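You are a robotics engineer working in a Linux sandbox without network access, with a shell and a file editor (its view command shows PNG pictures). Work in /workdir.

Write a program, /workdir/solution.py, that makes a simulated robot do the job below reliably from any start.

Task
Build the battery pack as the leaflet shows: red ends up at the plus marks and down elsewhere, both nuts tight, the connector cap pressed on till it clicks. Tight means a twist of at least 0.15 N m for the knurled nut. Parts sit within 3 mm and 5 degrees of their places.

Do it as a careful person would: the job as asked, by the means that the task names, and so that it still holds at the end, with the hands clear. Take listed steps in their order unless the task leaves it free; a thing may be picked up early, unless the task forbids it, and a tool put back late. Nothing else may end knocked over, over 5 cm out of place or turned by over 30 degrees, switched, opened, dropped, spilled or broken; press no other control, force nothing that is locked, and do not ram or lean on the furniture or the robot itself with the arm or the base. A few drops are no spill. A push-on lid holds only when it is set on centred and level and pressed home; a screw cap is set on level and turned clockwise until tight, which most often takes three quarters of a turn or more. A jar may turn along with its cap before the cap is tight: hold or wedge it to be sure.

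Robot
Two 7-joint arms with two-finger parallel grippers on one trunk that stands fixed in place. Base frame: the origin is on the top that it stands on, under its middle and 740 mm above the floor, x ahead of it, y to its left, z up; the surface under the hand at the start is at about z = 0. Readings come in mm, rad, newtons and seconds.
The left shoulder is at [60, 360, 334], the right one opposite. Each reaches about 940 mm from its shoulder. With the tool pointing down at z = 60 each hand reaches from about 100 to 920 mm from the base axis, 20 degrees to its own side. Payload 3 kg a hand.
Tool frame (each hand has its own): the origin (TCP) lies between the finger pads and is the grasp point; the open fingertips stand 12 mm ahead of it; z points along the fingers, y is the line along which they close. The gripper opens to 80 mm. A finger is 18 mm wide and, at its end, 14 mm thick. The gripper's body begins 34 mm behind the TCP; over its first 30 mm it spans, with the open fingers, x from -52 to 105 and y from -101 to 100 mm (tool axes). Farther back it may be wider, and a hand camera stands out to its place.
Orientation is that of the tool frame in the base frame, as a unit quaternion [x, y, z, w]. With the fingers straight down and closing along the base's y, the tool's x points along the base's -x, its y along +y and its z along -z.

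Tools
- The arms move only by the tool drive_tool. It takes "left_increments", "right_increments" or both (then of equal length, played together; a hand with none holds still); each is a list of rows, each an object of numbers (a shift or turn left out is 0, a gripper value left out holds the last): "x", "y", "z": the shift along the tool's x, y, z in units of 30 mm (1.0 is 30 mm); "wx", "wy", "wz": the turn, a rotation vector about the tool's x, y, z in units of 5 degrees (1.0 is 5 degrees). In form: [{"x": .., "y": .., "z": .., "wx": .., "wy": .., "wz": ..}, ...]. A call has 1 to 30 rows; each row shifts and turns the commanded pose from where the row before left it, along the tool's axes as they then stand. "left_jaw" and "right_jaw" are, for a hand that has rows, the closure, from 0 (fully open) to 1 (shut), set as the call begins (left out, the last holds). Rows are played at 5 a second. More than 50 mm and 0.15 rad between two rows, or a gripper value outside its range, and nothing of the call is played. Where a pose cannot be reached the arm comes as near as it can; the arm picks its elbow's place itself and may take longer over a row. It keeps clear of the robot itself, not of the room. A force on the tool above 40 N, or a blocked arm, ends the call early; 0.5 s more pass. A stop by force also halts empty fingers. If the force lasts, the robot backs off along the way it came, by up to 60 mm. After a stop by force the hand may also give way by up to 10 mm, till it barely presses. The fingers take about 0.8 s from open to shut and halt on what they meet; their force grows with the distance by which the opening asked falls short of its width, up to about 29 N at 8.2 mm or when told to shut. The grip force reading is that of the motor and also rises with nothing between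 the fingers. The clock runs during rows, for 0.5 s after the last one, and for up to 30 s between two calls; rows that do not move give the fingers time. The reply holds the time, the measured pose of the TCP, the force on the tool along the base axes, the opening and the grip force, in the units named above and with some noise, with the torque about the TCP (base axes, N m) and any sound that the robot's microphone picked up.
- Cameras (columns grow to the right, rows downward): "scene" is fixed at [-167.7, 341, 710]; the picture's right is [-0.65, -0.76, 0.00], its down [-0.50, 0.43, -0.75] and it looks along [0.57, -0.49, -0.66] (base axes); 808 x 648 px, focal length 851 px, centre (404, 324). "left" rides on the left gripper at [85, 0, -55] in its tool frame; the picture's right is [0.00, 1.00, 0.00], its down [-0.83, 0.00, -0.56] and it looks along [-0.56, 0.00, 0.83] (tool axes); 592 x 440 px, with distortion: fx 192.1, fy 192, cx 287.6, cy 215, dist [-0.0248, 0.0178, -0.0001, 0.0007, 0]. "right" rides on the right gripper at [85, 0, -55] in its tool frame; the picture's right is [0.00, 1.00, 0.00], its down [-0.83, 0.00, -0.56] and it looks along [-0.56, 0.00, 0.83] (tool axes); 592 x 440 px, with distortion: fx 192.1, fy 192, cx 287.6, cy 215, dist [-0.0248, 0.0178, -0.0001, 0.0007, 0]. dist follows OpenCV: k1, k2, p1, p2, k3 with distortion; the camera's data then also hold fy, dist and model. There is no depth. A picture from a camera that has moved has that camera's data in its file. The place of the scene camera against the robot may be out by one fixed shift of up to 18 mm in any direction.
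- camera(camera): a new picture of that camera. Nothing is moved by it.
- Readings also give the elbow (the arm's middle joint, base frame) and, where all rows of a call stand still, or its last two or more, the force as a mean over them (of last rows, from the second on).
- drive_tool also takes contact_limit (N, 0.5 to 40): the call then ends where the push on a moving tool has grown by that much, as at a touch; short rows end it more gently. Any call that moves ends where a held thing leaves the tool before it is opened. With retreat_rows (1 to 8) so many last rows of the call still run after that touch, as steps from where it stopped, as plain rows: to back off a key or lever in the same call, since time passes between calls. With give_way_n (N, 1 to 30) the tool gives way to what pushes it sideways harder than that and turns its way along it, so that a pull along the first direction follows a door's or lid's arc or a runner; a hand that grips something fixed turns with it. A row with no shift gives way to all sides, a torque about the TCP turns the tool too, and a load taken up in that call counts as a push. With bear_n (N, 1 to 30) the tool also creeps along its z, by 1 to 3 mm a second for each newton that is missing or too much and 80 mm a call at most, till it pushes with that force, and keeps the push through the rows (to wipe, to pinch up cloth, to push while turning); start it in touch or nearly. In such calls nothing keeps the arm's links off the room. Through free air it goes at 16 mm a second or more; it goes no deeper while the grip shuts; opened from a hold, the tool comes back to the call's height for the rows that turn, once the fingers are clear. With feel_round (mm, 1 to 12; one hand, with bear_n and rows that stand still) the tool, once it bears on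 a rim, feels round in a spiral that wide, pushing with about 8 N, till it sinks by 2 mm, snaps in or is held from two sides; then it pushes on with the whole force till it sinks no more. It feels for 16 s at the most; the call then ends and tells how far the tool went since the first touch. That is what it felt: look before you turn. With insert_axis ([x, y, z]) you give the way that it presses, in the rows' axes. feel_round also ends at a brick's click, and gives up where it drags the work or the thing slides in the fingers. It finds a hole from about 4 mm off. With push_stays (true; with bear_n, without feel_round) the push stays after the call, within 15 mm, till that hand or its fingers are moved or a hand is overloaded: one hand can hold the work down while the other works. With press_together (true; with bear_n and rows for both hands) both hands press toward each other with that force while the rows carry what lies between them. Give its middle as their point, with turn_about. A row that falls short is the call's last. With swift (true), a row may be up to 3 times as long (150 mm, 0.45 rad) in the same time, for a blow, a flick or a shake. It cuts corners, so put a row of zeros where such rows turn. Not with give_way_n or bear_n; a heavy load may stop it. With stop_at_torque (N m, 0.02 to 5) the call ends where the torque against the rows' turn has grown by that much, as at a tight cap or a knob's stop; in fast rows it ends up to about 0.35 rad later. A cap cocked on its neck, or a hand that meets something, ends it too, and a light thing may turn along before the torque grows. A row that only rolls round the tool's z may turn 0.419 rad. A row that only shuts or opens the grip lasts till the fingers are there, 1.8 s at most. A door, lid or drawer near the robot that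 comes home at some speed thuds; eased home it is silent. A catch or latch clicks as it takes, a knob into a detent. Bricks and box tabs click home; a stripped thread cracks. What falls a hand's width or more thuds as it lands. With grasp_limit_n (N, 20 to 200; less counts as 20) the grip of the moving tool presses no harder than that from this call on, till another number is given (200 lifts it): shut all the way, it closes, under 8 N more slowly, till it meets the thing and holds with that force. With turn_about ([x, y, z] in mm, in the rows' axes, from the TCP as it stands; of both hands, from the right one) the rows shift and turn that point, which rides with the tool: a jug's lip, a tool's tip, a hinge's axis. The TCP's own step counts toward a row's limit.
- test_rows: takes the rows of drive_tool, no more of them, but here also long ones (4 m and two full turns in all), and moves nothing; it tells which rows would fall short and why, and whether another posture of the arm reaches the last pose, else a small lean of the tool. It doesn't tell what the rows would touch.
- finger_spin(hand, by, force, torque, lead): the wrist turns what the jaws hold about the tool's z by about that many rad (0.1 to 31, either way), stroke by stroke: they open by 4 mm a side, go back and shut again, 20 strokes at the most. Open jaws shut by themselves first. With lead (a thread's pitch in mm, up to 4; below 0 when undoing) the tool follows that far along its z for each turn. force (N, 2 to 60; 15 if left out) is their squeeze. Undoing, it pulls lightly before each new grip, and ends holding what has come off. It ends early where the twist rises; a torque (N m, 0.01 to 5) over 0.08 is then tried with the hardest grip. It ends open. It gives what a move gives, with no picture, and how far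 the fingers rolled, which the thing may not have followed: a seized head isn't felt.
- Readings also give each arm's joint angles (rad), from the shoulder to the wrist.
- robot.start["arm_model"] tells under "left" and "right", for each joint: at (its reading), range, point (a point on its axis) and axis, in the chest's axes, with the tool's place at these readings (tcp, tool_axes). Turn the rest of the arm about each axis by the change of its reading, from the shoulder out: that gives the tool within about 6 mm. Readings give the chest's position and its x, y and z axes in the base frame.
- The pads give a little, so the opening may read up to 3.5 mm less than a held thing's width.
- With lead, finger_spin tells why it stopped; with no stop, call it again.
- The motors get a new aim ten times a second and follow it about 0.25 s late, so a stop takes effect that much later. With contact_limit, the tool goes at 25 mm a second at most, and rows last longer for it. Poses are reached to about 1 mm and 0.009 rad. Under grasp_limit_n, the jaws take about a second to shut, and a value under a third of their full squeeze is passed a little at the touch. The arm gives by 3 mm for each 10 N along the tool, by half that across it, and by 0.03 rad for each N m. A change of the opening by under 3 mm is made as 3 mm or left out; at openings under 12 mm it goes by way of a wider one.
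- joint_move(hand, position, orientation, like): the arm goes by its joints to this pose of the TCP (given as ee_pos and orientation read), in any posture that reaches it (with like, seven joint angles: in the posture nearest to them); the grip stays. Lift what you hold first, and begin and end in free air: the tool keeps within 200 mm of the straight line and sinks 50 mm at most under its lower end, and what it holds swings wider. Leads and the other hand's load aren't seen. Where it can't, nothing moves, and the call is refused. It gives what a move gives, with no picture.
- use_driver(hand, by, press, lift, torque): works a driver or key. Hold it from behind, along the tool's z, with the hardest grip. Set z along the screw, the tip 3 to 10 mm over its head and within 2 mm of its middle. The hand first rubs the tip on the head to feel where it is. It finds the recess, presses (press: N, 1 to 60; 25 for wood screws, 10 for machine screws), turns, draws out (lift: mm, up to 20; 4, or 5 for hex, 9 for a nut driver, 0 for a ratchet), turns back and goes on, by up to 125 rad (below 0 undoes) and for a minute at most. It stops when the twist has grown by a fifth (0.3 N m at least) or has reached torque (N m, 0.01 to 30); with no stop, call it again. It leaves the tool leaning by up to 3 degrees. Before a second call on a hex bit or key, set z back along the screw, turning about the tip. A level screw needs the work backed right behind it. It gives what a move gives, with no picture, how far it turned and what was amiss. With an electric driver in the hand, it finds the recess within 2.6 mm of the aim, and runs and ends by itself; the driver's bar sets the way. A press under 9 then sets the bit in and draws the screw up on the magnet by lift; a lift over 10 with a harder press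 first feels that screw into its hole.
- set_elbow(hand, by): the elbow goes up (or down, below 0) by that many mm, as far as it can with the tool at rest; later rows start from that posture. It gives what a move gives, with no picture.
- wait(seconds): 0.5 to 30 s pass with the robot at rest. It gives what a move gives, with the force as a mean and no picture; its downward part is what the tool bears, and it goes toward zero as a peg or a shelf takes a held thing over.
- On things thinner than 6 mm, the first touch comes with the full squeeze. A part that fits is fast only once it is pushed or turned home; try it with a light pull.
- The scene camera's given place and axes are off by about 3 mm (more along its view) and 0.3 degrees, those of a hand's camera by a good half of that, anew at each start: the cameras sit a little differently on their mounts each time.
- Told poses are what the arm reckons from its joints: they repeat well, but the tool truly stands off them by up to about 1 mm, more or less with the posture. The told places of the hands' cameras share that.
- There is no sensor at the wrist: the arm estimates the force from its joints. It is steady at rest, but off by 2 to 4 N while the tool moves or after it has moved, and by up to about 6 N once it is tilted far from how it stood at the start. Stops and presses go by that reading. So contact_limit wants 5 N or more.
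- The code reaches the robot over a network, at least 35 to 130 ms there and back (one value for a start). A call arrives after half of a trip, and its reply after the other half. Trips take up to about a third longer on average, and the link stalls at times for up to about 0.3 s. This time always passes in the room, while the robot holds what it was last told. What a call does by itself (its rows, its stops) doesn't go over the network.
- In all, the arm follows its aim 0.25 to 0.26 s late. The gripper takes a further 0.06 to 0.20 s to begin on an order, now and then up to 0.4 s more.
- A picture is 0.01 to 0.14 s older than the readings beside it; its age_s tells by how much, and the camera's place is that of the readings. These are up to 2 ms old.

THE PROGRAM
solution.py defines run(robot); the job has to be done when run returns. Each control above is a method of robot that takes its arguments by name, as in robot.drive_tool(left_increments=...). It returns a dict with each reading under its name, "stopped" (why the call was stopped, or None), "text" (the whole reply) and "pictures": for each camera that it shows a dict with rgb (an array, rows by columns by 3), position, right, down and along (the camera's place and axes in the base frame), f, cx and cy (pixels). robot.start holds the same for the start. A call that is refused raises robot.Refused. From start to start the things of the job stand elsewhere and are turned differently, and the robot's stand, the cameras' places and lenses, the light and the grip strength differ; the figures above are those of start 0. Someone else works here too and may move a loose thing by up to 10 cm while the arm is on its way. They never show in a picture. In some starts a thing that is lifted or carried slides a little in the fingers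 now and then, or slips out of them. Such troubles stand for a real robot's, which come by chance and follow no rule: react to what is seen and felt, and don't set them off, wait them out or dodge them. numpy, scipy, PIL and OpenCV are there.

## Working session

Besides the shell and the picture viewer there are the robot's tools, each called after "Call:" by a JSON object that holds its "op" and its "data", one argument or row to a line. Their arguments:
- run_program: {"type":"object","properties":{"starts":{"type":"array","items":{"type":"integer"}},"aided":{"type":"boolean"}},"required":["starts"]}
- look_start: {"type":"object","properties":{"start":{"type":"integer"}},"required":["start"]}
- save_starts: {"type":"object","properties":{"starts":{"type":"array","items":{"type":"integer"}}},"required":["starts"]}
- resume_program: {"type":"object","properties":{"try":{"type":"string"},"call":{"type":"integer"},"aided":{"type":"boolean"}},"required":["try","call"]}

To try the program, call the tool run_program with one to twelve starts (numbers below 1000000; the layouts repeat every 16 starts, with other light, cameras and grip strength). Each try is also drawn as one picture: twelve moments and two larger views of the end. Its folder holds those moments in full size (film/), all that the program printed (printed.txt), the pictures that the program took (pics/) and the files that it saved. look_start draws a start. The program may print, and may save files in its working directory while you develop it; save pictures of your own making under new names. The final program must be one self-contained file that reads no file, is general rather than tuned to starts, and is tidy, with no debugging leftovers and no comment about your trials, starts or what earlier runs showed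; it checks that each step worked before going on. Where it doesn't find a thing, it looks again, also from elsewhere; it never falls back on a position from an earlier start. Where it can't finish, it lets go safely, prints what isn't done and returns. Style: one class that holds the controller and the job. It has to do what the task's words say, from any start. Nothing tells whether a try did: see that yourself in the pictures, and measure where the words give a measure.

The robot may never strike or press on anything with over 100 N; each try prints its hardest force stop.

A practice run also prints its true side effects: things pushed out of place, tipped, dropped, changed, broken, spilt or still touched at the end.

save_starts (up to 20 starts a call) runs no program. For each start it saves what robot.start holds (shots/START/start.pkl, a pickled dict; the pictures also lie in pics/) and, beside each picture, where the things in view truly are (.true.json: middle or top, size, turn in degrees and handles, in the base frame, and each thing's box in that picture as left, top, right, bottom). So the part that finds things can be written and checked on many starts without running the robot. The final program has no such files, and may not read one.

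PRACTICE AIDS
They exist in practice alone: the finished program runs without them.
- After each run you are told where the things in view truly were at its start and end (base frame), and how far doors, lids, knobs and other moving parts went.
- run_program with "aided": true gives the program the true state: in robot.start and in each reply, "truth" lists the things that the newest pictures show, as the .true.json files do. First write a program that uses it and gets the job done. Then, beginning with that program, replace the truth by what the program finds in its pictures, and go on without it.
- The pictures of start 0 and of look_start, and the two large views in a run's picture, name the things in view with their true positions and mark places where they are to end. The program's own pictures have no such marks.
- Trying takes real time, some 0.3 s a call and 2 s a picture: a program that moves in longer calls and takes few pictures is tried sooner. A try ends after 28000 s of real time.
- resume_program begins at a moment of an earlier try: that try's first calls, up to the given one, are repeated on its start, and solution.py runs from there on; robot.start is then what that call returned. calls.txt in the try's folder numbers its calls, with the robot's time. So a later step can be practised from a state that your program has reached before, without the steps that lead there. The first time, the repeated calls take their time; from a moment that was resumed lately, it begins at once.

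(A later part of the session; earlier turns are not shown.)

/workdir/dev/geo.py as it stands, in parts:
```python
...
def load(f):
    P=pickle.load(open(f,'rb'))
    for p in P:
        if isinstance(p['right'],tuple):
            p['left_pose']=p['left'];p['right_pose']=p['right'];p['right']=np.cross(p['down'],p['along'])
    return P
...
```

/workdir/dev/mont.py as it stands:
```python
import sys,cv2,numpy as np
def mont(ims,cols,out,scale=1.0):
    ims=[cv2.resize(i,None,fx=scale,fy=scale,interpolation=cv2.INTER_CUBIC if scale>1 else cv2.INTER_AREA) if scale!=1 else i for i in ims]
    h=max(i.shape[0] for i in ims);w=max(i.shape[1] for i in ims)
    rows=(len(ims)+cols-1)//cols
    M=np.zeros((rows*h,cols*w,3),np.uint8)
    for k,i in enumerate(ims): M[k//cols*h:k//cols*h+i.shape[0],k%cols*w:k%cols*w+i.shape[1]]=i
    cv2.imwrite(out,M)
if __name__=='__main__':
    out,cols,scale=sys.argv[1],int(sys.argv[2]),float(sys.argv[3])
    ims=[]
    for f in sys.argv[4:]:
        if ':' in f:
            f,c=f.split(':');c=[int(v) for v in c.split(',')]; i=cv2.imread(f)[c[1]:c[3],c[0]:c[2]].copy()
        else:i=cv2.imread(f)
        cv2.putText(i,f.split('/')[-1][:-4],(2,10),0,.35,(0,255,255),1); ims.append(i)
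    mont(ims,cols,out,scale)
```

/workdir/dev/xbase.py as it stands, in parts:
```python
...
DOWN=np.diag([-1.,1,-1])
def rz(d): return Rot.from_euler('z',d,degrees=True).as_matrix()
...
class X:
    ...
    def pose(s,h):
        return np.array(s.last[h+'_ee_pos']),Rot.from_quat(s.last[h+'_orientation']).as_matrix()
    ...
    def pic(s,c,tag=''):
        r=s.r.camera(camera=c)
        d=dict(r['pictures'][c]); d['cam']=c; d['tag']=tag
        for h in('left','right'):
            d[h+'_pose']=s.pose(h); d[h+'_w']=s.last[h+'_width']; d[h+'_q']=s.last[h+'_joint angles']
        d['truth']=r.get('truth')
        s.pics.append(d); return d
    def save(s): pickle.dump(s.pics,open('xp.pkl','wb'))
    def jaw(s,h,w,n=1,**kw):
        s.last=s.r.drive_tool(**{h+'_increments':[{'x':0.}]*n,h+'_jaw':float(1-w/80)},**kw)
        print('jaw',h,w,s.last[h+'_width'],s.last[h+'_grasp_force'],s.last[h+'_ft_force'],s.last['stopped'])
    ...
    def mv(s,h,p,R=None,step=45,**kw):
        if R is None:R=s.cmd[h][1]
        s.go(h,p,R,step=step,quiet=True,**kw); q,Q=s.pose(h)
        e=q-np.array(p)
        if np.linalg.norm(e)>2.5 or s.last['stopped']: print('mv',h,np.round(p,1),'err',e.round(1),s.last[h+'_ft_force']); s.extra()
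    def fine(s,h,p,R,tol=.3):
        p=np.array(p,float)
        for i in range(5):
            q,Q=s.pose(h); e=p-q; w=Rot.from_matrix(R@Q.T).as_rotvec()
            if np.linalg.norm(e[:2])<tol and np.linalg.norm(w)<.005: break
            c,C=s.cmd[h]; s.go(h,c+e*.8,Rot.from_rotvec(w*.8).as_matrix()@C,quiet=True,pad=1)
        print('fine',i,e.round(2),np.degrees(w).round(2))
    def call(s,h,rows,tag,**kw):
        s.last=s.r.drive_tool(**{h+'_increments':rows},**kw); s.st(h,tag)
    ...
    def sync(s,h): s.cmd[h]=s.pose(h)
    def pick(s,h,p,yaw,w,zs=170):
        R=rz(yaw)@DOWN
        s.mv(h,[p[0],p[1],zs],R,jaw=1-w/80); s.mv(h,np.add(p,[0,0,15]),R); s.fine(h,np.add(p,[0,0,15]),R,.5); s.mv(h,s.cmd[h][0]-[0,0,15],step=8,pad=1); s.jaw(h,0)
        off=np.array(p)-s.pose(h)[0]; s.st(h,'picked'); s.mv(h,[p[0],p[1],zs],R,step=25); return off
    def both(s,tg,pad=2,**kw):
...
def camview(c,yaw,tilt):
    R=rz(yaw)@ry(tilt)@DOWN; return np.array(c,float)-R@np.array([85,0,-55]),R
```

```bash
cd /workdir; cat dev/xbase.py; cat dev/geo.py; cat dev/fitgeo.py
```

```text
import numpy as np, pickle, time, os, sys
from scipy.spatial.transform import Rotation as Rot
DOWN=np.diag([-1.,1,-1])
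def rz(d): return Rot.from_euler('z',d,degrees=True).as_matrix()
def ry(d): return Rot.from_euler('y',d,degrees=True).as_matrix()
def rx(d): return Rot.from_euler('x',d,degrees=True).as_matrix()
class X:
    def __init__(s,robot):
        s.r=robot; s.last=robot.start; s.n=0; s.pics=[]
        s.cmd={h:s.pose(h) for h in('left','right')}
    def pose(s,h):
        return np.array(s.last[h+'_ee_pos']),Rot.from_quat(s.last[h+'_orientation']).as_matrix()
    def rows(s,p0,R0,p1,R1,step=45,ang=.14):
        rv=Rot.from_matrix(R0.T@R1).as_rotvec()
        n=int(max(1,np.ceil(np.linalg.norm(p1-p0)/step),np.ceil(np.linalg.norm(rv)/ang)))
        out=[];R=R0
        for i in range(n):
            d=R.T@(p1-p0)/n/30; w=np.degrees(rv)/n/5
            out.append(dict(x=d[0],y=d[1],z=d[2],wx=w[0],wy=w[1],wz=w[2]))
            R=R@Rot.from_rotvec(rv/n).as_matrix()
        return [{k:float(v) for k,v in r.items()} for r in out]
    def go(s,h,p,R=None,step=45,jaw=None,pad=0,quiet=False,meas=False,**kw):
        p=np.array(p,float); p0,R0=s.pose(h) if meas else s.cmd[h]
        if R is None:R=R0
        rows=s.rows(p0,R0,p,R,step)+[{'x':0.}]*pad
        if jaw is not None: kw[h+'_jaw']=jaw
        for i in range(0,len(rows),30):
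            s.last=s.r.drive_tool(**{h+'_increments':rows[i:i+30]},**kw)
            if s.last['stopped']:break
        s.cmd[h]=(p,R)
        if s.last['stopped']: s.cmd={k:s.pose(k) for k in s.cmd}
        q,Q=s.pose(h)
        if not quiet: print('go',h,p.round(1),'err',(q-p).round(1),np.degrees(Rot.from_matrix(Q@R.T).as_rotvec()).round(2),'F',s.last[h+'_ft_force'],'w',s.last[h+'_width'],'t',s.last['time'],s.last['stopped'],list(s.last.get('pictures',{})))
        return s.last
    def pic(s,c,tag=''):
        r=s.r.camera(camera=c)
        d=dict(r['pictures'][c]); d['cam']=c; d['tag']=tag
        for h in('left','right'):
            d[h+'_pose']=s.pose(h); d[h+'_w']=s.last[h+'_width']; d[h+'_q']=s.last[h+'_joint angles']
        d['truth']=r.get('truth')
        s.pics.append(d); return d
    def save(s): pickle.dump(s.pics,open('xp.pkl','wb'))
    def jaw(s,h,w,n=1,**kw):
        s.last=s.r.drive_tool(**{h+'_increments':[{'x':0.}]*n,h+'_jaw':float(1-w/80)},**kw)
        print('jaw',h,w,s.last[h+'_width'],s.last[h+'_grasp_force'],s.last[h+'_ft_force'],s.last['stopped'])
    def view(s,h,tgt,dist,yaw,tilt,tag=''):
        R=rz(yaw)@ry(tilt)@DOWN
        al=R@np.array([-.5625,0,.8268]); cam=np.array(tgt)-al*dist
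        s.go(h,cam-R@np.array([85,0,-55]),R,pad=2); s.pic(h,tag)
    def extra(s):
        t=[l for l in s.last['text'].split('\n') if not l.startswith(('time','left_','right_','chest')) and 'joints allow' not in l]
        if t: print('   >>',' | '.join(t)[:400])
    def mv(s,h,p,R=None,step=45,**kw):
        if R is None:R=s.cmd[h][1]
        s.go(h,p,R,step=step,quiet=True,**kw); q,Q=s.pose(h)
        e=q-np.array(p)
        if np.linalg.norm(e)>2.5 or s.last['stopped']: print('mv',h,np.round(p,1),'err',e.round(1),s.last[h+'_ft_force']); s.extra()
    def fine(s,h,p,R,tol=.3):
        p=np.array(p,float)
        for i in range(5):
            q,Q=s.pose(h); e=p-q; w=Rot.from_matrix(R@Q.T).as_rotvec()
            if np.linalg.norm(e[:2])<tol and np.linalg.norm(w)<.005: break
            c,C=s.cmd[h]; s.go(h,c+e*.8,Rot.from_rotvec(w*.8).as_matrix()@C,quiet=True,pad=1)
        print('fine',i,e.round(2),np.degrees(w).round(2))
    def call(s,h,rows,tag,**kw):
        s.last=s.r.drive_tool(**{h+'_increments':rows},**kw); s.st(h,tag)
    def st(s,h,tag):
        r=s.last;q,Q=s.pose(h)
        print(tag,q,'tilt',np.degrees(Q[:2,2]).round(1),'F',r[h+'_ft_force'],'w',r[h+'_width'],'t',r['time']); s.extra()
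    def sync(s,h): s.cmd[h]=s.pose(h)
    def pick(s,h,p,yaw,w,zs=170):
        R=rz(yaw)@DOWN
        s.mv(h,[p[0],p[1],zs],R,jaw=1-w/80); s.mv(h,np.add(p,[0,0,15]),R); s.fine(h,np.add(p,[0,0,15]),R,.5); s.mv(h,s.cmd[h][0]-[0,0,15],step=8,pad=1); s.jaw(h,0)
        off=np.array(p)-s.pose(h)[0]; s.st(h,'picked'); s.mv(h,[p[0],p[1],zs],R,step=25); return off
    def both(s,tg,pad=2,**kw):
        n=max(len(s.rows(*s.cmd[h],np.array(p,float),R)) for h,(p,R) in tg.items());a={}
        for h,(p,R) in tg.items():
            p=np.array(p,float);d=np.linalg.norm(p-s.cmd[h][0]);w=np.linalg.norm(Rot.from_matrix(s.cmd[h][1].T@R).as_rotvec())
            r=s.rows(*s.cmd[h],p,R,step=max(d,1e-3)/(n-.01),ang=max(w,1e-6)/(n-.01));a[h+'_increments']=r+[{'x':0.}]*(n-len(r)+pad);s.cmd[h]=(p,R)
        s.last=s.r.drive_tool(**a,**kw)
        for h in tg:
            e=s.pose(h)[0]-s.cmd[h][0]
            if np.linalg.norm(e)>3 or s.last['stopped']: print('short',h,s.cmd[h][0].round(),e.round(1)); s.extra(); s.sync(h)
def camview(c,yaw,tilt):
    R=rz(yaw)@ry(tilt)@DOWN; return np.array(c,float)-R@np.array([85,0,-55]),R
import numpy as np,cv2,pickle,sys
sys.path.insert(0,'/workdir/dev')
from mont import mont
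np.set_printoptions(precision=2,suppress=True,linewidth=200)
def proj(p,P):
    d=np.asarray(P,float)-p['position']
    z=d@p['along']; x=d@p['right']/z; y=d@p['down']/z
    if 'dist' in p:
        k1,k2,p1,p2,k3=p['dist']; r=x*x+y*y; g=1+r*(k1+r*(k2+r*k3))
        x,y=x*g+2*p1*x*y+p2*(r+2*x*x),y*g+p1*(r+2*y*y)+2*p2*x*y
    return np.stack([p['f']*x+p['cx'],p.get('fy',p['f'])*y+p['cy']],-1)
def ortho(p,o,a,b,ra,rb,s=4,grid=10,gain=1):
    o,a,b=map(lambda v:np.array(v,float),(o,a,b))
    A,B=np.meshgrid(np.arange(ra[0],ra[1],1/s),np.arange(rb[0],rb[1],1/s))
    uv=proj(p,o+A[...,None]*a+B[...,None]*b).astype(np.float32)
    im=cv2.remap(p['rgb'][:,:,::-1].copy(),uv[...,0],uv[...,1],cv2.INTER_CUBIC)
    if gain!=1: im=(255*(im/255.)**(1/gain)).astype(np.uint8)
    if grid:
        ov=im.copy()
        for v in range(-1000,1000,grid):
            if ra[0]<=v<ra[1]: cv2.line(ov,(int((v-ra[0])*s),0),(int((v-ra[0])*s),9999),(0,255,255),1); cv2.putText(im,str(v),(int((v-ra[0])*s)+1,9),0,.3,(255,0,255),1)
            if rb[0]<=v<rb[1]: cv2.line(ov,(0,int((v-rb[0])*s)),(9999,int((v-rb[0])*s)),(0,255,255),1); cv2.putText(im,str(v),(0,int((v-rb[0])*s)-1),0,.3,(255,0,255),1)
        im=cv2.addWeighted(im,.75,ov,.25,0)
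    return im
def load(f):
    P=pickle.load(open(f,'rb'))
    for p in P:
        if isinstance(p['right'],tuple):
            p['left_pose']=p['left'];p['right_pose']=p['right'];p['right']=np.cross(p['down'],p['along'])
    return P
def back(p,u,v,z):
    x,y=(u-p['cx'])/p['f'],(v-p['cy'])/p.get('fy',p['f'])
    if 'dist' in p: x,y=cv2.undistortPoints(np.array([[[x,y]]],float),np.eye(3),p['dist'])[0,0]
    d=p['right']*x+p['down']*y+p['along'];return p['position']+d*(z-p['position'][2])/d[2]
"""Free-parameter edge fit for measuring the parts."""
from geo import *
from scipy.spatial.transform import Rotation as Rot
def circ(c,r,n=24):
    a=np.arange(n)*2*np.pi/n
    return np.c_[c[0]+r*np.cos(a),c[1]+r*np.sin(a),np.full(n,c[2])],np.c_[-np.sin(a),np.cos(a),0*a]
def seg(a,b,n=10,m=.1):
    a,b=np.array(a,float),np.array(b,float);t=np.linspace(m,1-m,n)[:,None]
    return a+t*(b-a),np.tile((b-a)/np.linalg.norm(b-a),(n,1))
def rect(c,hx,hy,n=8,m=.15):
    x,y,z=c;q=[(x-hx,y-hy,z),(x+hx,y-hy,z),(x+hx,y+hy,z),(x-hx,y+hy,z)]
    return [seg(q[i],q[(i+1)%4],n,m) for i in range(4)]
def sil(c,r,z0,z1,eye,n=10):
    d=eye[:2]-np.array(c[:2]);L=np.linalg.norm(d);a=np.arctan2(d[1],d[0]);b=np.arccos(min(1,r/L))
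    return [seg((c[0]+r*np.cos(a+s*b),c[1]+r*np.sin(a+s*b),z0),(c[0]+r*np.cos(a+s*b),c[1]+r*np.sin(a+s*b),z1),n) for s in(1,-1)]
def T(x,y,z,yaw):
    M=np.eye(4);M[:3,:3]=Rot.from_euler('z',yaw,degrees=True).as_matrix();M[:3,3]=x,y,z;return M
def corrected(p,cal):
    q=dict(p);A=np.c_[p['right'],p['down'],p['along']]
    q['position']=p['position']+A@cal[:3];B=A@Rot.from_rotvec(np.radians(cal[3:6])).as_matrix()
    q['right'],q['down'],q['along']=B.T
    return q
def search(p,uv,n,rng):
    if 'lin' not in p: p['lin']=cv2.GaussianBlur(p['rgb'].astype(np.float32),(0,0),.5)
    s=np.arange(-rng-1,rng+1.01,.25);t=np.c_[-n[:,1],n[:,0]]
    pr=0
    for k in(-1,0,1):
        g=(uv[:,None]+s[None,:,None]*n[:,None]+k*t[:,None]).astype(np.float32)
        pr=pr+cv2.remap(p['lin'],g[...,0],g[...,1],cv2.INTER_CUBIC)/3
    G=np.linalg.norm(pr[:,4:]-pr[:,:-4],axis=2);s=s[2:-2]
    W=G*np.exp(-.5*(s/rng)**2);pk=(G[:,1:-1]>=G[:,2:])&(G[:,1:-1]>G[:,:-2])
    i=np.argmax(W[:,1:-1]*pk,1)+1;r=np.arange(len(i));a,b,c=G[r,i-1],G[r,i],G[r,i+1]
    off=s[i]+.25*np.clip(.5*(a-c)/np.minimum(a-2*b+c,-1e-6),-1,1)
    return off,b*pk[r,i-1]
def fit(obs,par,free,prior={},rngs=(4,3,2,2,1.5,1.5,1.5),half=-.5):
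    """obs: list of (picture, model function(par, eye) -> pose, edges)"""
    par=dict(par);p0=dict(par)
    def pts(par,p,fn):
        cal=np.array([par.get(p['cam'][0]+k,0.) for k in('x','y','z','rx','ry','rz')])
        if 'id' in p: cal=cal+np.array([par.get('v%d'%p['id']+k,0.) for k in('x','y','z','rx','ry','rz')])
        q=corrected(p,cal);M=fn(par,None)
        E=fn(par,(q['position']-M[:3,3])@M[:3,:3])
        P=np.vstack([e[0] for e in E])@M[:3,:3].T+M[:3,3];D=np.vstack([e[1] for e in E])@M[:3,:3].T
        uv=proj(q,P);return uv+half,proj(q,P+.1*D)-uv
    for rng in rngs:
        J=[];R=[];W=[];keep=[]
        for p,fn in obs:
            uv,t=pts(par,p,fn);t/=np.linalg.norm(t,axis=1)[:,None];n=np.c_[t[:,1],-t[:,0]]
            off,g=search(p,uv,n,rng)
            w=np.clip(g/25,0,1)**2*(np.clip(1-(off/rng)**2,0,1))**2/(1+(off/(rng/4))**2)
            J.append(np.stack([((pts({**par,k:par.get(k,0.)+.01},p,fn)[0]-uv)*n).sum(1)/.01 for k in free],1));R.append(off);W.append(w);keep.append((p,uv,n,off,w))
        J,R,W=np.vstack(J),np.hstack(R),np.hstack(W)/.3**2
        pw=np.array([1/prior.get(k,5.)**2 for k in free]);d0=np.array([p0.get(k,0.)-par.get(k,0.) for k in free])
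        H=J.T@(J*W[:,None])+np.diag(pw);d=np.linalg.solve(H,J.T@(W*R)+pw*d0)
        for k,v in zip(free,d):par[k]=par.get(k,0.)+v
    sd=np.sqrt(np.diag(np.linalg.inv(H)))
    print('rms %.2f'%np.sqrt((W*R*R).sum()/W.sum()),' '.join('%s=%.2f(%.2f)'%(k,par[k],s) for k,s in zip(free,sd) if k[0]!='v'))
    return par,keep
def draw(keep,size=400,gain=1.5):
    out=[]
    for p,uv,n,off,w in keep:
        c=(uv.max(0)+uv.min(0))/2;s=size/((uv.max(0)-uv.min(0)).max()+14)
        M=np.array([[s,0,size/2-s*c[0]],[0,s,size/2-s*c[1]]])
        im=cv2.warpAffine(p['rgb'][:,:,::-1].copy(),M,(size,size),flags=cv2.INTER_CUBIC);im=(255*(im/255.)**(1/gain)).astype(np.uint8)
        for u,k in zip(uv,w):cv2.circle(im,tuple(np.round((M@np.r_[u,1])*16).astype(int)),16,(0,255,0) if k>.3 else (0,0,255),-1,cv2.LINE_AA,4)
        out.append(im)
    return out
```

View /workdir/start0/pics/000_scene.png

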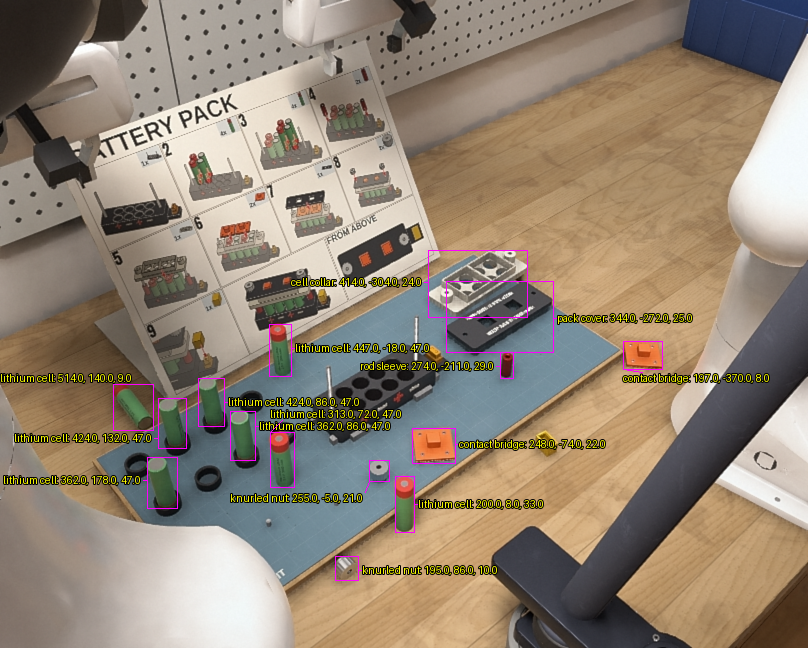

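```bash
cd /workdir; ls v | head -80; cat dev/mont.py; cat dev/g2.py; cat solution.py | tail -30; python -c "
import json
d=json.load(open('shots/0/pics/000_scene.true.json')) if __import__('os').path.exists('shots/0/pics/000_scene.true.json') else None
print(d)
"; ls shots/0 shots/0/*
```

```text
a.png
b.png
m0.png
m1.png
m2.png
m3.png
import sys,cv2,numpy as np
def mont(ims,cols,out,scale=1.0):
    ims=[cv2.resize(i,None,fx=scale,fy=scale,interpolation=cv2.INTER_CUBIC if scale>1 else cv2.INTER_AREA) if scale!=1 else i for i in ims]
    h=max(i.shape[0] for i in ims);w=max(i.shape[1] for i in ims)
    rows=(len(ims)+cols-1)//cols
    M=np.zeros((rows*h,cols*w,3),np.uint8)
    for k,i in enumerate(ims): M[k//cols*h:k//cols*h+i.shape[0],k%cols*w:k%cols*w+i.shape[1]]=i
    cv2.imwrite(out,M)
if __name__=='__main__':
    out,cols,scale=sys.argv[1],int(sys.argv[2]),float(sys.argv[3])
    ims=[]
    for f in sys.argv[4:]:
        if ':' in f:
            f,c=f.split(':');c=[int(v) for v in c.split(',')]; i=cv2.imread(f)[c[1]:c[3],c[0]:c[2]].copy()
        else:i=cv2.imread(f)
        cv2.putText(i,f.split('/')[-1][:-4],(2,10),0,.35,(0,255,255),1); ims.append(i)
    mont(ims,cols,out,scale)
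from fitgeo import *
P=load('/workdir/runs/002_start0/xp.pkl')
cal=dict(lx=-0.86,ly=-1.2,lz=-3.08,lrx=.12,lry=.03,lrz=-.13,rx=-1,ry=-.08,rz=-2.87,rrx=-.34,rry=-.13,rrz=.08)
def collar(q,eye):
    if eye is None:return T(q['x'],q['y'],14,q['yaw'])
    E=[circ(((i-1.5)*23,(j-.5)*23,q['ph']),q['hr'],12) for i in range(4) for j in range(2)]
    E+=rect((0,0,q['ph']),70,26)
    E+=rect((0,0,q['fh']),q['fx'],q['fy'])
    for s in(1,-1):
        E+=rect((s*q['px'],0,q['fh']),q['ix'],q['iy'])
        E.append(circ((s*60,0,q['bh']),q['br']));E.append(circ((s*60,0,q['bh']),q['bhr'],12))
    return E
par=dict(x=414,y=-304,yaw=93,ph=7,hr=9.7,fh=20,fx=47,fy=24,px=23,ix=21.7,iy=21.7,bh=20,br=7,bhr=3)
q,keep=fit([(P[k],collar) for k in(10,11,12,13)],{**par,**cal},list(par),rngs=(2,2,2,1.5,1.5,1.2,1.2))
ims=draw(keep[1:],520,1)
def cover(q,eye):
    if eye is None:return T(q['x'],q['y'],q['z'],q['yaw'])
    E=rect((0,0,0),q['hx'],q['hy'])
    for s in(1,-1):
        E+=rect((s*q['px'],0,0),q['ix'],q['iy'])
        E.append(circ((s*q['rx0'],0,0),q['hr'],12))
    return E
par=dict(x=344,y=-272,z=28,yaw=90,hx=70,hy=26,px=23,ix=8.5,iy=8.5,hr=3,rx0=60)
q,keep=fit([(P[k],cover) for k in(10,13,14,15)],{**par,**cal},list(par),rngs=(3,2,2,1.5,1.5,1.2,1.2))
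ims+=draw(keep[2:3],520)
def bridge(q,eye):
    if eye is None:return T(q['x'],q['y'],14,q['yaw'])
    return rect((0,0,q['ph']),q['h'],q['h'])+rect((0,0,q['kh']),q['kx'],q['ky'],5)+[circ((s*q['rv'],t*q['rv'],q['ph']),2,8) for s in(1,-1) for t in(1,-1)]
par=dict(x=248,y=-74,yaw=54,ph=4,h=21,kh=15,kx=7,ky=7,rv=14)
q,keep=fit([(P[k],bridge) for k in(2,3,4,5,8,9)],{**par,**cal},list(par),rngs=(3,2,2,1.5,1.5,1.2,1.2))
ims+=draw(keep[-1:],520)
def conn(q,eye):
    if eye is None:return T(340.18,-70.29,40,-89.9)
    return rect((q['x'],0,q['z']),q['hx'],q['hy'],5)
par=dict(x=84,z=-3,hx=4,hy=8)
q,keep=fit([(P[k],conn) for k in(2,3,6,15,17,18)],{**par,**cal},list(par),rngs=(4,3,3,2,2,1.5,1.5,1.2,1.2))
c=draw(keep,173,1.2); 
mont(ims,3,'/workdir/v/a.png')
cp=lambda k:corrected(P[k],np.array([cal[P[k]['cam'][0]+a] for a in('x','y','z','rx','ry','rz')]))
ims=[ortho(cp(k),(340.18,-70.29,40+q['z']),(0,-1,0),(-1,0,0),(60,110),(-25,25),8,5,1.3) for k in(2,3,17,18)]
ims+=[ortho(cp(k),(340.18-8,-70.29,0),(0,-1,0),(0,0,-1),(60,110),(-60,-10),8,5,1.3) for k in(3,6)]
ims+=[ortho(cp(k),(340.18,-70.29-89,0),(1,0,0),(0,0,-1),(-25,25),(-60,-10),8,5,1.3) for k in(15,17)]
mont(ims,4,'/workdir/v/b.png')
    def pick(s,h,p,yaw,w,zs=170):
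        R=rz(yaw)@DOWN
        s.mv(h,[p[0],p[1],zs],R,jaw=1-w/80); s.mv(h,np.add(p,[0,0,15]),R); s.fine(h,np.add(p,[0,0,15]),R,.5); s.mv(h,s.cmd[h][0]-[0,0,15],step=8,pad=1); s.jaw(h,0)
        off=np.array(p)-s.pose(h)[0]; s.st(h,'picked'); s.mv(h,[p[0],p[1],zs],R,step=25); return off
    def both(s,tg,pad=2,**kw):
        n=max(len(s.rows(*s.cmd[h],np.array(p,float),R)) for h,(p,R) in tg.items());a={}
        for h,(p,R) in tg.items():
            p=np.array(p,float);d=np.linalg.norm(p-s.cmd[h][0]);w=np.linalg.norm(Rot.from_matrix(s.cmd[h][1].T@R).as_rotvec())
            r=s.rows(*s.cmd[h],p,R,step=max(d,1e-3)/(n-.01),ang=max(w,1e-6)/(n-.01));a[h+'_increments']=r+[{'x':0.}]*(n-len(r)+pad);s.cmd[h]=(p,R)
        s.last=s.r.drive_tool(**a,**kw)
        for h in tg:
            e=s.pose(h)[0]-s.cmd[h][0]
            if np.linalg.norm(e)>3 or s.last['stopped']: print('short',h,s.cmd[h][0].round(),e.round(1)); s.extra(); s.sync(h)
def camview(c,yaw,tilt):
    R=rz(yaw)@ry(tilt)@DOWN; return np.array(c,float)-R@np.array([85,0,-55]),R
def run(robot):
    sys.stdout=open('log.txt','w',buffering=1)
    x=X(robot); L,Rr='left','right'
    T=robot.start['truth']; c=[t for t in T if t['name']=='pack cover'][0]['centre']; bx,by=c[0]-4,c[1]+202
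    def two(a,b,tag):
        x.both({L:a,Rr:b}); x.pic(L,tag); x.pic(Rr,tag)
    two(camview((300,130,390),0,25),camview((300,-210,390),0,25),'first')
    for dx,dy,t in((-110,270,25),(40,270,20),(40,70,20),(-110,70,25)):
        two(camview((bx+dx,by+dy,260),0,t),camview((bx+dx,by+dy-330,260),0,t),'survey')
    x.both({Rr:([400,-430,250],DOWN)})
    for h,sg in((L,-1),(Rr,1)):
        for yaw,j in((-40,0),(20,.5),(90,1)):
            R=rz(sg*yaw)@DOWN;x.both({h:(np.array([bx,by,135])+R[:,0]*15,R)},**{h+'_jaw':j}); x.pic(h,'cal')
        x.both({h:([400,-sg*330,250],DOWN)},**{h+'_jaw':0})
    x.pic('scene'); x.save()
{'time_s': 0.0, 'things': [{'name': 'lithium cell', 'centre': [362.0, 178.0, 47.0], 'size': [18.0, 18.0, 65.0], 'yaw': -90.0, 'tilt': 180, 'foot_top_z': [14.0, 79.0], 'box': [147, 457, 177, 508]}, {'name': 'lithium cell', 'centre': [200.0, 8.0, 33.0], 'size': [18.0, 18.0, 65.0], 'yaw': 132.0, 'tilt': 0, 'foot_top_z': [0.0, 65.0], 'box': [395, 476, 414, 532]}, {'name': 'lithium cell', 'centre': [514.0, 140.0, 9.0], 'size': [18.0, 18.0, 65.0], 'yaw': -92.0, 'tilt': 90, 'foot_top_z': [-3.0, 22.0], 'box': [113, 384, 153, 430]}, {'name': 'lithium cell', 'centre': [424.0, 132.0, 47.0], 'size': [18.0, 18.0, 65.0], 'yaw': 120.0, 'tilt': 180, 'foot_top_z': [14.0, 79.0], 'box': [158, 398, 186, 448]}, {'name': 'lithium cell', 'centre': [362.0, 86.0, 47.0], 'size': [18.0, 18.0, 65.0], 'yaw': -170.0, 'tilt': 180, 'foot_top_z': [14.0, 79.0], 'box': [230, 411, 255, 460]}, {'name': 'lithium cell', 'centre': [424.0, 86.0, 47.0], 'size': [18.0, 18.0, 65.0], 'yaw': -100.0, 'tilt': 180, 'foot_top_z': [14.0, 79.0], 'box': [198, 378, 224, 426]}, {'name': 'lithium cell', 'centre': [447.0, -18.0, 47.0], 'size': [18.0, 18.0, 65.0], 'yaw': -131.0, 'tilt': 0, 'foot_top_z': [14.0, 79.0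], 'box': [269, 324, 291, 376]}, {'name': 'lithium cell', 'centre': [313.0, 72.0, 47.0], 'size': [18.0, 18.0, 65.0], 'yaw': -133.0, 'tilt': 0, 'foot_top_z': [14.0, 79.0], 'box': [270, 432, 294, 487]}, {'name': 'rod sleeve', 'centre': [367.0, 230.0, 15.0], 'size': [13.0, 13.0, 29.0], 'yaw': 177.0, 'tilt': 0, 'foot_top_z': [0.0, 29.0]}, {'name': 'contact bridge', 'centre': [248.0, -74.0, 22.0], 'size': [42.0, 42.0, 15.0], 'yaw': 54.0, 'tilt': 0, 'foot_top_z': [14.0, 29.0], 'box': [412, 428, 455, 463]}, {'name': 'rod sleeve', 'centre': [274.0, -211.0, 29.0], 'size': [13.0, 13.0, 29.0], 'yaw': 154.0, 'tilt': 0, 'foot_top_z': [14.0, 43.0], 'box': [500, 352, 513, 378]}, {'name': 'contact bridge', 'centre': [197.0, -370.0, 8.0], 'size': [42.0, 42.0, 15.0], 'yaw': -136.0, 'tilt': 0, 'foot_top_z': [0.0, 15.0], 'box': [623, 341, 662, 369]}, {'name': 'cell collar', 'centre': [414.0, -304.0, 24.0], 'size': [140.0, 52.0, 20.0], 'yaw': 93.0, 'tilt': 0, 'foot_top_z': [14.0, 34.0], 'box': [428, 250, 527, 317]}, {'name': 'pack cover', 'centre': [344.0, -272.0, 25.0], 'size': [140.0, 52.0, 6.0], 'yaw': -90.0, 'tilt': 0, 'foot_top_z': [22.0, 28.0], 'box': [446, 281, 553, 352]}, {'name': 'knurled nut', 'centre': [195.0, 86.0, 10.0], 'size': [20.0, 20.0, 14.0], 'yaw': 90.0, 'tilt': 90, 'foot_top_z': [-3.0, 22.0], 'box': [335, 556, 358, 580]}, {'name': 'knurled nut', 'centre': [255.0, -5.0, 21.0], 'size': [20.0, 20.0, 14.0], 'yaw': -90.0, 'tilt': 0, 'foot_top_z': [14.0, 28.0], 'box': [369, 460, 389, 481]}]}
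shots/0/start.pkl

shots/0:
pics
start.pkl

shots/0/pics:
000_left.json
000_left.png
000_left.true.json
000_right.json
000_right.png
000_right.true.json
000_scene.json
000_scene.png
000_scene.true.json
```

```bash
cd /workdir/dev; cat > s0.py <<'E'
from geo import *
s=sys.argv[1]
P=load('/workdir/runs/009_start%s/xp.pkl'%s)
print([(i,p['cam'],p['tag']) for i,p in enumerate(P)])
mont([p['rgb'][:,:,::-1] for p in P if p['tag'] in('survey',)]+[P[0]['rgb'][:,:,::-1]],3,'/workdir/v/a.png')
E
python s0.py 2
python - <<'E'
import pickle,numpy as np,json,glob
for s in range(16):
    T={}
    for c in('scene','left','right'):
        for t in json.load(open(f'/workdir/shots/{s}/pics/000_{c}.true.json'))['things']:
            T[(t['name'],tuple(t['centre']))]=t
    print(s,' | '.join('%s %d,%d,%d t%d y%d'%(t['name'].split()[-1],*t['centre'],t['tilt'],t['yaw']) for k,t in sorted(T.items()) if not(t['name']=='lithium cell' and t['tilt']==180) and t['name']!='pack cover'))
E
```

```text
[(0, 'left', 'first'), (1, 'right', 'first'), (2, 'left', 'survey'), (3, 'right', 'survey'), (4, 'left', 'survey'), (5, 'right', 'survey'), (6, 'left', 'survey'), (7, 'right', 'survey'), (8, 'left', 'survey'), (9, 'right', 'survey'), (10, 'left', 'cal'), (11, 'left', 'cal'), (12, 'left', 'cal'), (13, 'right', 'cal'), (14, 'right', 'cal'), (15, 'right', 'cal'), (16, 'scene', '')]
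0 collar 414,-304,24 t0 y93 | bridge 197,-370,8 t0 y-136 | bridge 248,-74,22 t0 y54 | nut 195,86,10 t90 y90 | nut 255,-5,21 t0 y-90 | cell 200,8,33 t0 y132 | cell 313,72,47 t0 y-133 | cell 447,-18,47 t0 y-131 | cell 514,140,9 t90 y-92 | sleeve 274,-211,29 t0 y154 | sleeve 367,230,15 t0 y177
1 collar 430,-268,24 t0 y-90 | bridge 199,-16,18 t22 y-33 | bridge 247,-322,22 t0 y-164 | nut 283,-15,21 t0 y-54 | nut 284,60,21 t0 y-38 | cell 376,225,33 t0 y179 | cell 397,49,47 t0 y177 | cell 438,-2,47 t0 y46 | cell 480,83,33 t0 y41 | sleeve 241,155,29 t0 y-34 | sleeve 315,207,29 t0 y-126
2 collar 385,-244,24 t0 y93 | bridge 164,158,22 t0 y-105 | bridge 190,-306,19 t25 y38 | nut 141,100,7 t0 y-129 | nut 214,20,21 t0 y76 | cell 220,134,47 t0 y-104 | cell 348,-121,47 t0 y-109 | cell 360,-85,47 t0 y116 | cell 452,-83,24 t61 y91 | sleeve 348,277,6 t90 y175 | sleeve 384,284,15 t0 y-178
3 collar 430,-268,24 t0 y-90 | bridge 218,-357,19 t25 y152 | bridge 267,-51,22 t0 y143 | nut 195,-24,7 t0 y16 | nut 276,26,21 t0 y96 | cell 242,135,47 t0 y-154 | cell 423,-155,47 t0 y75 | cell 436,-6,47 t0 y-149 | cell 454,-105,47 t0 y-4 | sleeve 220,-198,29 t0 y-142 | sleeve 232,57,29 t0 y-116
4 collar 411,-179,24 t0 y-92 | bridge 264,-382,22 t0 y93 | bridge 474,-380,21 t28 y130 | nut 211,20,21 t0 y-87 | nut 262,105,21 t0 y32 | cell 315,65,47 t0 y135 | cell 321,124,47 t0 y82 | cell 490,-303,33 t0 y60 | cell 502,6,24 t60 y-27 | sleeve 190,-90,15 t0 y172 | sleeve 288,30,29 t0 y8
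5 collar 430,-268,24 t0 y-90 | bridge 194,-301,15 t24 y-90 | bridge 223,-205,22 t0 y-154 | nut 216,-16,21 t0 y116 | nut 223,91,21 t0 y14 | cell 306,54,47 t0 y-55 | cell 371,227,33 t0 y124 | cell 433,-33,47 t0 y-48 | cell 459,-137,47 t0 y118 | sleeve 200,-135,15 t0 y-53 | sleeve 222,27,29 t0 y30
6 collar 444,-203,24 t0 y-85 | bridge 189,-260,15 t20 y96 | bridge 220,-88,22 t0 y99 | nut 197,14,7 t0 y-12 | nut 265,43,21 t0 y-73 | cell 177,67,9 t90 y-76 | cell 438,-65,47 t0 y-50 | cell 464,148,47 t0 y-35 | cell 503,55,9 t90 y-90 | sleeve 275,199,29 t0 y-173 | sleeve 405,229,15 t0 y-35
7 collar 430,-268,24 t0 y-90 | bridge 229,-302,22 t0 y57 | bridge 277,-203,22 t0 y-99 | nut 192,-47,7 t0 y71 | nut 227,70,21 t0 y90 | cell 234,109,47 t0 y-77 | cell 491,-140,33 t0 y17 | cell 492,-179,33 t0 y174 | cell 502,-78,24 t60 y-48 | sleeve 226,-76,29 t0 y118 | sleeve 233,-127,29 t0 y126
8 collar 430,-268,24 t0 y-90 | bridge 238,-379,8 t0 y-63 | bridge 255,-181,22 t0 y84 | nut 179,62,7 t180 y-91 | nut 275,-3,21 t0 y-176 | cell 217,176,47 t0 y-117 | cell 362,132,47 t0 y50 | cell 444,-174,47 t0 y-74 | cell 501,-93,27 t50 y122 | sleeve 199,222,15 t0 y-149 | sleeve 294,-113,29 t0 y-88
9 collar 430,-268,24 t0 y-90 | bridge 200,-207,18 t22 y119 | bridge 221,-316,22 t0 y-173 | nut 181,100,7 t180 y105 | nut 275,-17,21 t0 y148 | cell 219,31,47 t0 y10 | cell 458,-33,47 t0 y86 | cell 492,1,33 t0 y-75 | cell 495,-137,33 t0 y15 | sleeve 227,222,15 t0 y-37 | sleeve 433,238,15 t0 y-98
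10 collar 423,-112,24 t0 y-92 | bridge 265,-308,22 t0 y73 | bridge 270,-158,22 t0 y15 | nut 264,-15,21 t0 y77 | nut 268,153,21 t0 y-144 | cell 227,238,33 t0 y161 | cell 401,-230,47 t0 y-118 | cell 440,-7,47 t0 y51 | cell 482,70,33 t0 y34 | sleeve 192,-6,6 t90 y89 | sleeve 275,199,29 t0 y170
11 collar 380,-218,24 t0 y-90 | bridge 175,-180,22 t0 y-149 | bridge 224,-263,22 t0 y88 | nut 168,72,21 t0 y-123 | nut 212,-4,21 t0 y26 | cell 188,241,47 t0 y-12 | cell 388,-11,47 t0 y140 | cell 414,49,47 t0 y-4 | cell 415,-94,47 t0 y-53 | sleeve 143,5,15 t0 y64 | sleeve 196,200,29 t0 y-47
12 collar 431,-175,24 t0 y-96 | bridge 198,-196,17 t22 y-155 | bridge 262,-170,22 t0 y-90 | nut 201,95,10 t90 y-91 | nut 284,68,21 t0 y125 | cell 227,140,47 t0 y-178 | cell 324,201,47 t0 y-102 | cell 402,12,47 t0 y-109 | cell 528,215,33 t0 y76 | sleeve 191,237,15 t0 y162 | sleeve 294,126,29 t0 y-85
13 collar 430,-268,24 t0 y-90 | bridge 201,-334,18 t27 y-13 | bridge 268,-176,22 t0 y146 | nut 191,30,7 t0 y-66 | nut 267,-37,21 t0 y35 | cell 169,159,9 t90 y-91 | cell 317,149,47 t0 y88 | cell 403,-159,47 t0 y-63 | cell 482,-58,33 t0 y31 | sleeve 216,-32,29 t0 y-59 | sleeve 277,-119,29 t0 y4
14 collar 422,-290,24 t0 y78 | bridge 196,-295,17 t20 y-129 | bridge 225,-164,22 t0 y107 | nut 238,130,21 t0 y-136 | nut 255,82,21 t0 y-11 | cell 288,7,47 t0 y-98 | cell 406,-97,47 t0 y-54 | cell 457,-37,47 t0 y-153 | cell 483,16,33 t0 y75 | sleeve 221,222,15 t0 y-54 | sleeve 399,227,15 t0 y-101
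15 collar 430,-268,24 t0 y-90 | bridge 226,-379,8 t0 y109 | bridge 276,-118,22 t0 y-103 | nut 252,96,21 t0 y-111 | nut 279,-43,21 t0 y52 | cell 247,12,47 t0 y-95 | cell 389,-6,47 t0 y0 | cell 391,-82,47 t0 y-53 | cell 485,98,33 t0 y123 | sleeve 193,98,6 t90 y-91 | sleeve 456,208,29 t0 y174
```

View /workdir/v/a.png

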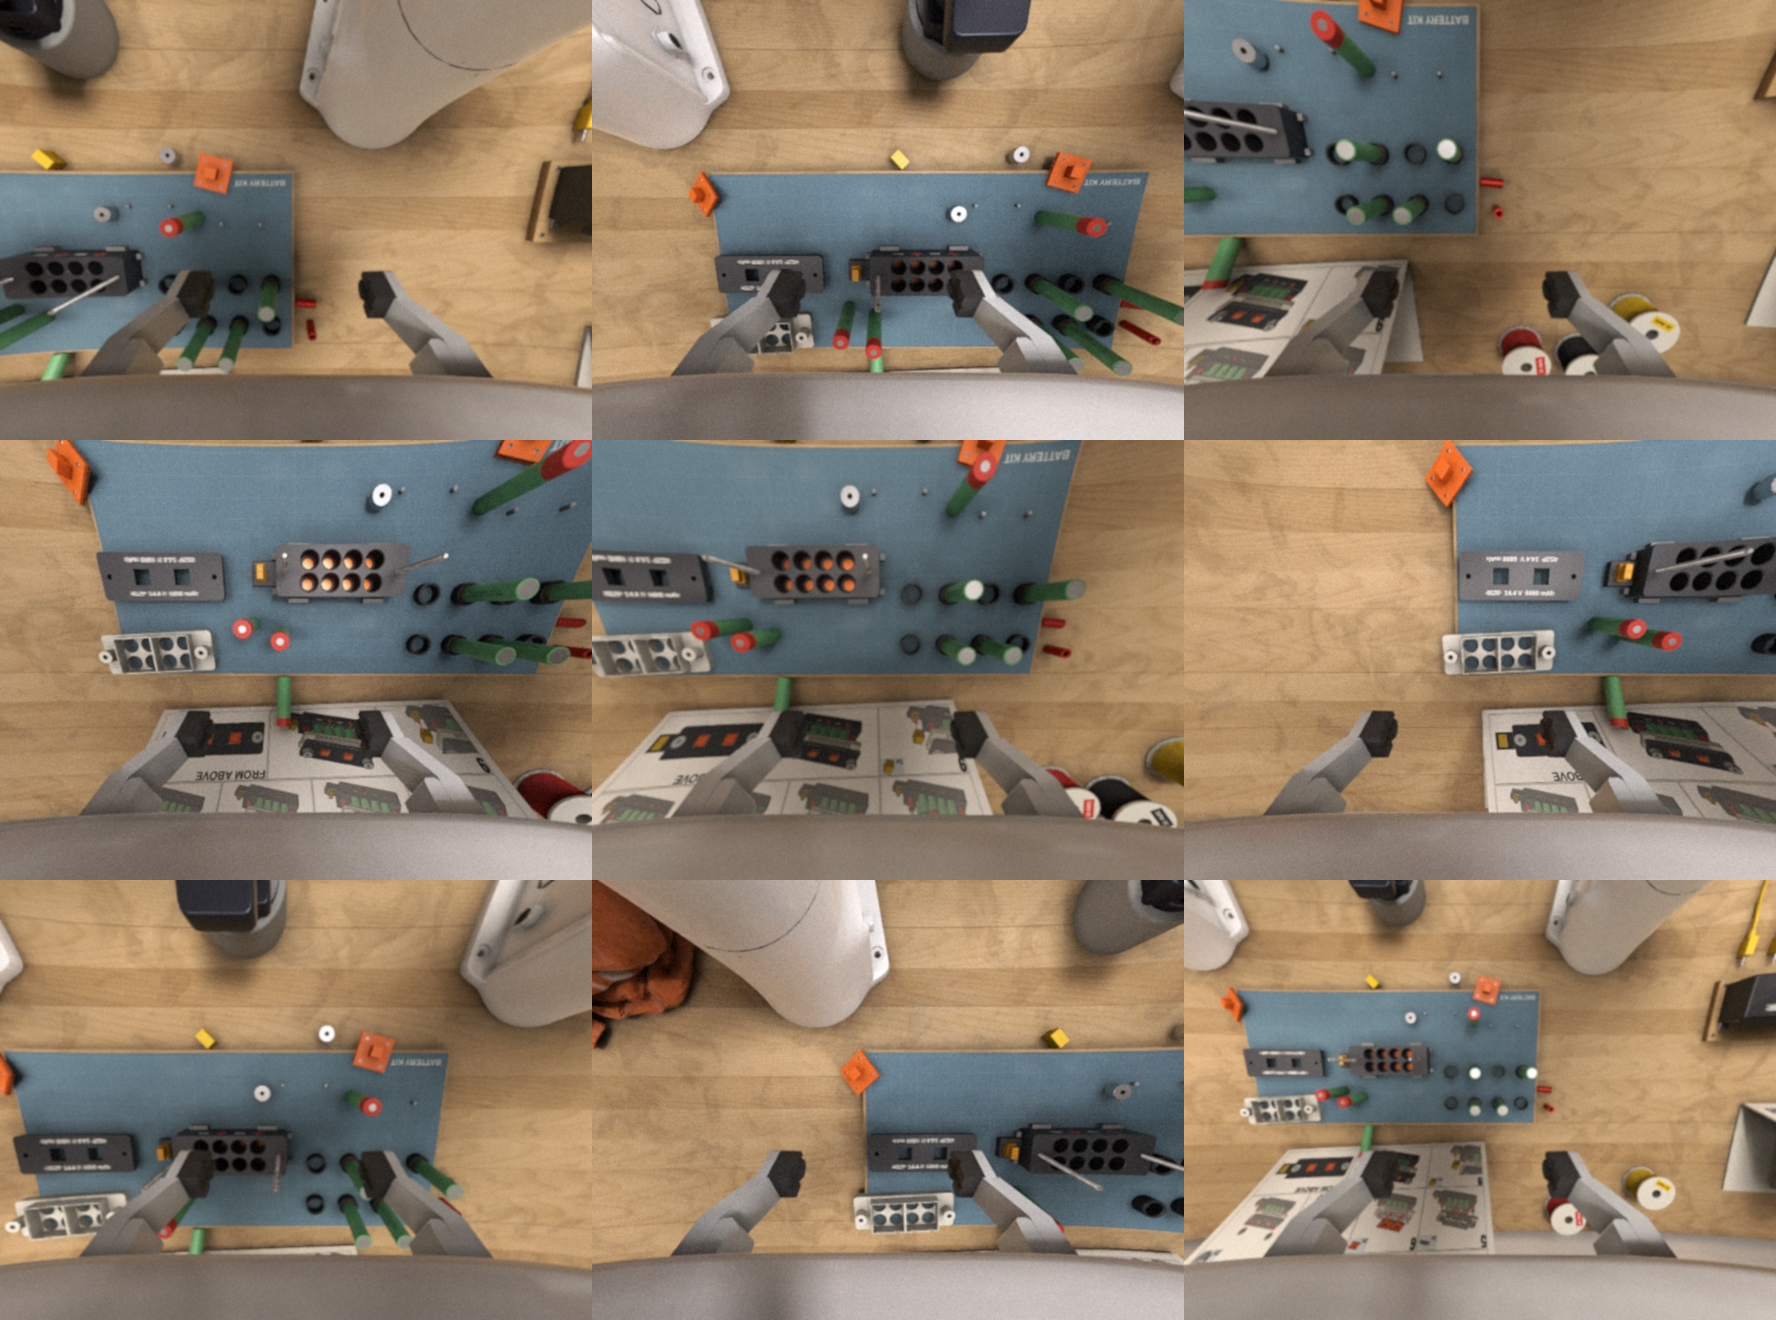

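```bash
cd /workdir; ls runs/008_start3 runs/007_start3; sed -n '/^def run/,$p' runs/008_start3/solution.py 2>/dev/null | head -80; tail -40 runs/008_start3/printed.txt | cut -c1-400
```

```text
runs/007_start3:
calls.txt
film
film.png
log.txt
pics
printed.txt
solution.py
xp.pkl

runs/008_start3:
calls.txt
film
film.png
log.txt
pics
printed.txt
solution.py
xp.pkl
def run(robot):
    sys.stdout=open('log.txt','w',buffering=1)
    x=X(robot)
    L,Rr='left','right'
    def ins(h,t,R,z0,z1,w,zs=190,lim=5,bear=6):
        x.mv(h,[*t,zs],R); x.mv(h,[*t,z0+5],R,step=25); x.fine(h,[*t,z0+5],R); x.pic(h,'over')
        for k in range(3):
            p=x.pose(h)[0]
            x.mv(h,[*x.cmd[h][0][:2],z1],R,step=4,contact_limit=lim); x.st(h,'down')
            if not x.last['stopped'] or x.pose(h)[0][2]<z1+4: break
            x.call(h,[{'x':0}],'feel',bear_n=bear,feel_round=4); x.sync(h)
        x.sync(h); x.pic(h,'in')
        if w: x.jaw(h,w); x.mv(h,x.cmd[h][0]+[0,0,40],R,step=15); x.pic(h,'after'); x.mv(h,[*t,zs],R)

    print('--- bridge'); G=ry(-20)@DOWN
    R=rz(-37)@G; p=np.array([267,-51,32.5])-R[:,2]*1
    x.mv(Rr,[267,-51,190],R,jaw=1-30/80); x.mv(Rr,p+[0,0,15]); x.fine(Rr,p+[0,0,15],R); x.mv(Rr,x.cmd[Rr][0]-[0,0,15],step=8,pad=1); x.jaw(Rr,0); x.st(Rr,'picked'); x.mv(Rr,[267,-51,190])
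    ins(Rr,(340.6,-47.5-.3),rz(90)@G,107.5,100,22)
    print('--- cover'); R=rz(90)@DOWN
    x.pick(Rr,[344,-272,28],90,66,190); ins(Rr,(340,-70),R,110,92.5,62)
    x.mv(Rr,[400,-350,250],DOWN)
    print('--- nut'); R=rz(0)@DOWN
    x.pick(L,[276,26,28],0,36,190); 
    t=(340,-10)
    x.mv(L,[*t,190],R); x.mv(L,[*t,123],R,step=25); x.fine(L,[*t,123],R); x.pic(L,'over')
    x.mv(L,[*x.cmd[L][0][:2],108],R,step=3,contact_limit=5); x.st(L,'down'); x.pic(L,'on')
    x.call(L,[{'x':0}],'feel',bear_n=5,feel_round=3); x.pic(L,'on')
    for k in range(4):
        x.last=robot.finger_spin(hand=L,by=20,lead=.8,torque=.2); x.st(L,'spin'); x.pic(L,'spun')
    x.sync(L); x.mv(L,[*t,190],R); x.mv(L,[400,250,250],DOWN)
    x.save()
```

```bash
cd /workdir/dev; python - <<'E'
from geo import *
for s in (0,1,2,4,6,7,8,10):
    P=load('/workdir/runs/009_start%d/xp.pkl'%s)
    T={}
    for p in P:
        for t in p['truth'] or []:
            if 'cap' in t['name'] or 'holder' in t['name'] or 'leaf' in t['name'] or t['name'] not in('lithium cell','rod sleeve','contact bridge','knurled nut','cell collar','pack cover'): T[t['name']]=t
    print(s,[(k,t['centre'],t['size'],t['yaw'],t.get('tilt')) for k,t in T.items()])
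E
```

```text
0 [('connector cap', [175.0, -173.0, 8.0], [14.0, 21.0, 15.0], 81.0, 180)]
1 []
2 []
4 []
6 []
7 []
8 []
10 []
```

```bash
cd /workdir; cat dev/xbase.py > solution.py; cat >> solution.py <<'E'
import cv2
def run(robot):
    sys.stdout=open('log.txt','w',buffering=1)
    x=X(robot); L,Rr='left','right'
    T=robot.start['truth']; c=[t for t in T if t['name']=='pack cover'][0]['centre']; bx,by=c[0]-4,c[1]+202
    def ins(h,t,R,z0,z1,w,zs=190,lim=5,bear=6,pic=True):
        x.mv(h,[*t,zs],R); x.mv(h,[*t,z0+5],R,step=25); x.fine(h,[*t,z0+5],R)
        if pic: x.pic(h,'over')
        for k in range(3):
            x.mv(h,[*x.cmd[h][0][:2],z1],R,step=4,contact_limit=lim); x.st(h,'down')
            if not x.last['stopped'] or x.pose(h)[0][2]<z1+4: break
            x.call(h,[{'x':0}],'feel',bear_n=bear,feel_round=4); x.sync(h)
        x.sync(h)
        if w:
            x.jaw(h,w); x.mv(h,x.cmd[h][0]+[0,0,30],R,step=15)
            if pic: x.pic(h,'after')
            x.mv(h,[*t,zs],R)
    x.both({L:camview((250,130,300),0,25),Rr:camview((250,-210,300),0,25)}); x.pic(L,'first'); p=x.pic(Rr,'first')
    im=p['rgb'].astype(float); m=(im[...,0]>1.0*im[...,1])&(im[...,0]<1.4*im[...,1])&(im[...,2]<.42*im[...,1])&(im[...,1]>70)
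    n,lab,st,ce=cv2.connectedComponentsWithStats(m.astype(np.uint8)); k=1+np.argmax(st[1:,4]); u,v=ce[k]
    d=p['right']*(u-p['cx'])/p['f']+p['down']*(v-p['cy'])/p['f']+p['along']; q=p['position']+d*(20-p['position'][2])/d[2]
    print('cap?',q,st[k])
    x.both({Rr:camview((q[0]-20,q[1],170),0,10)}); p=x.pic(Rr,'cap'); print([t for t in p['truth'] if 'cap' in t['name']])
    x.both({Rr:([400,-380,250],DOWN)})
    # relocate the nut next to the base
    x.pick(L,[212,-4,28],180-180,36,190) if False else None
    cells=[t for t in T if t['name']=='lithium cell']
    up=[t['centre'] for t in cells if t['tilt']==0]; dn=[t['centre'] for t in cells if t['tilt']==180]
    print(up,dn)
    for i in range(4):
        for j in (0,1):
            c=(up if i%2==0 else dn).pop()
            x.pick(L,[c[0],c[1],c[2]+34.5],0 if i%2==0 else -90,36,190)
            ins(L,(bx+(j-.5)*23,by-(i-1.5)*23),rz(-90)@DOWN,107,97,24,pic=False)
    x.pick(L,[196,200,45],-45,30,190); ins(L,(bx,by+60),rz(-90)@DOWN,135,90,20)
    x.pick(L,[143,5,31],-90,30,190); ins(L,(bx,by-60),rz(-90)@DOWN,135,90,20)
    x.mv(L,[400,300,250],DOWN)
    R=rz(90)@DOWN
    x.pick(Rr,[380,-218,27.5],90,66,190); ins(Rr,(bx,by),R,118,80,62)
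    x.pic('scene')
    x.save()
E
```

```text
(no output)
```

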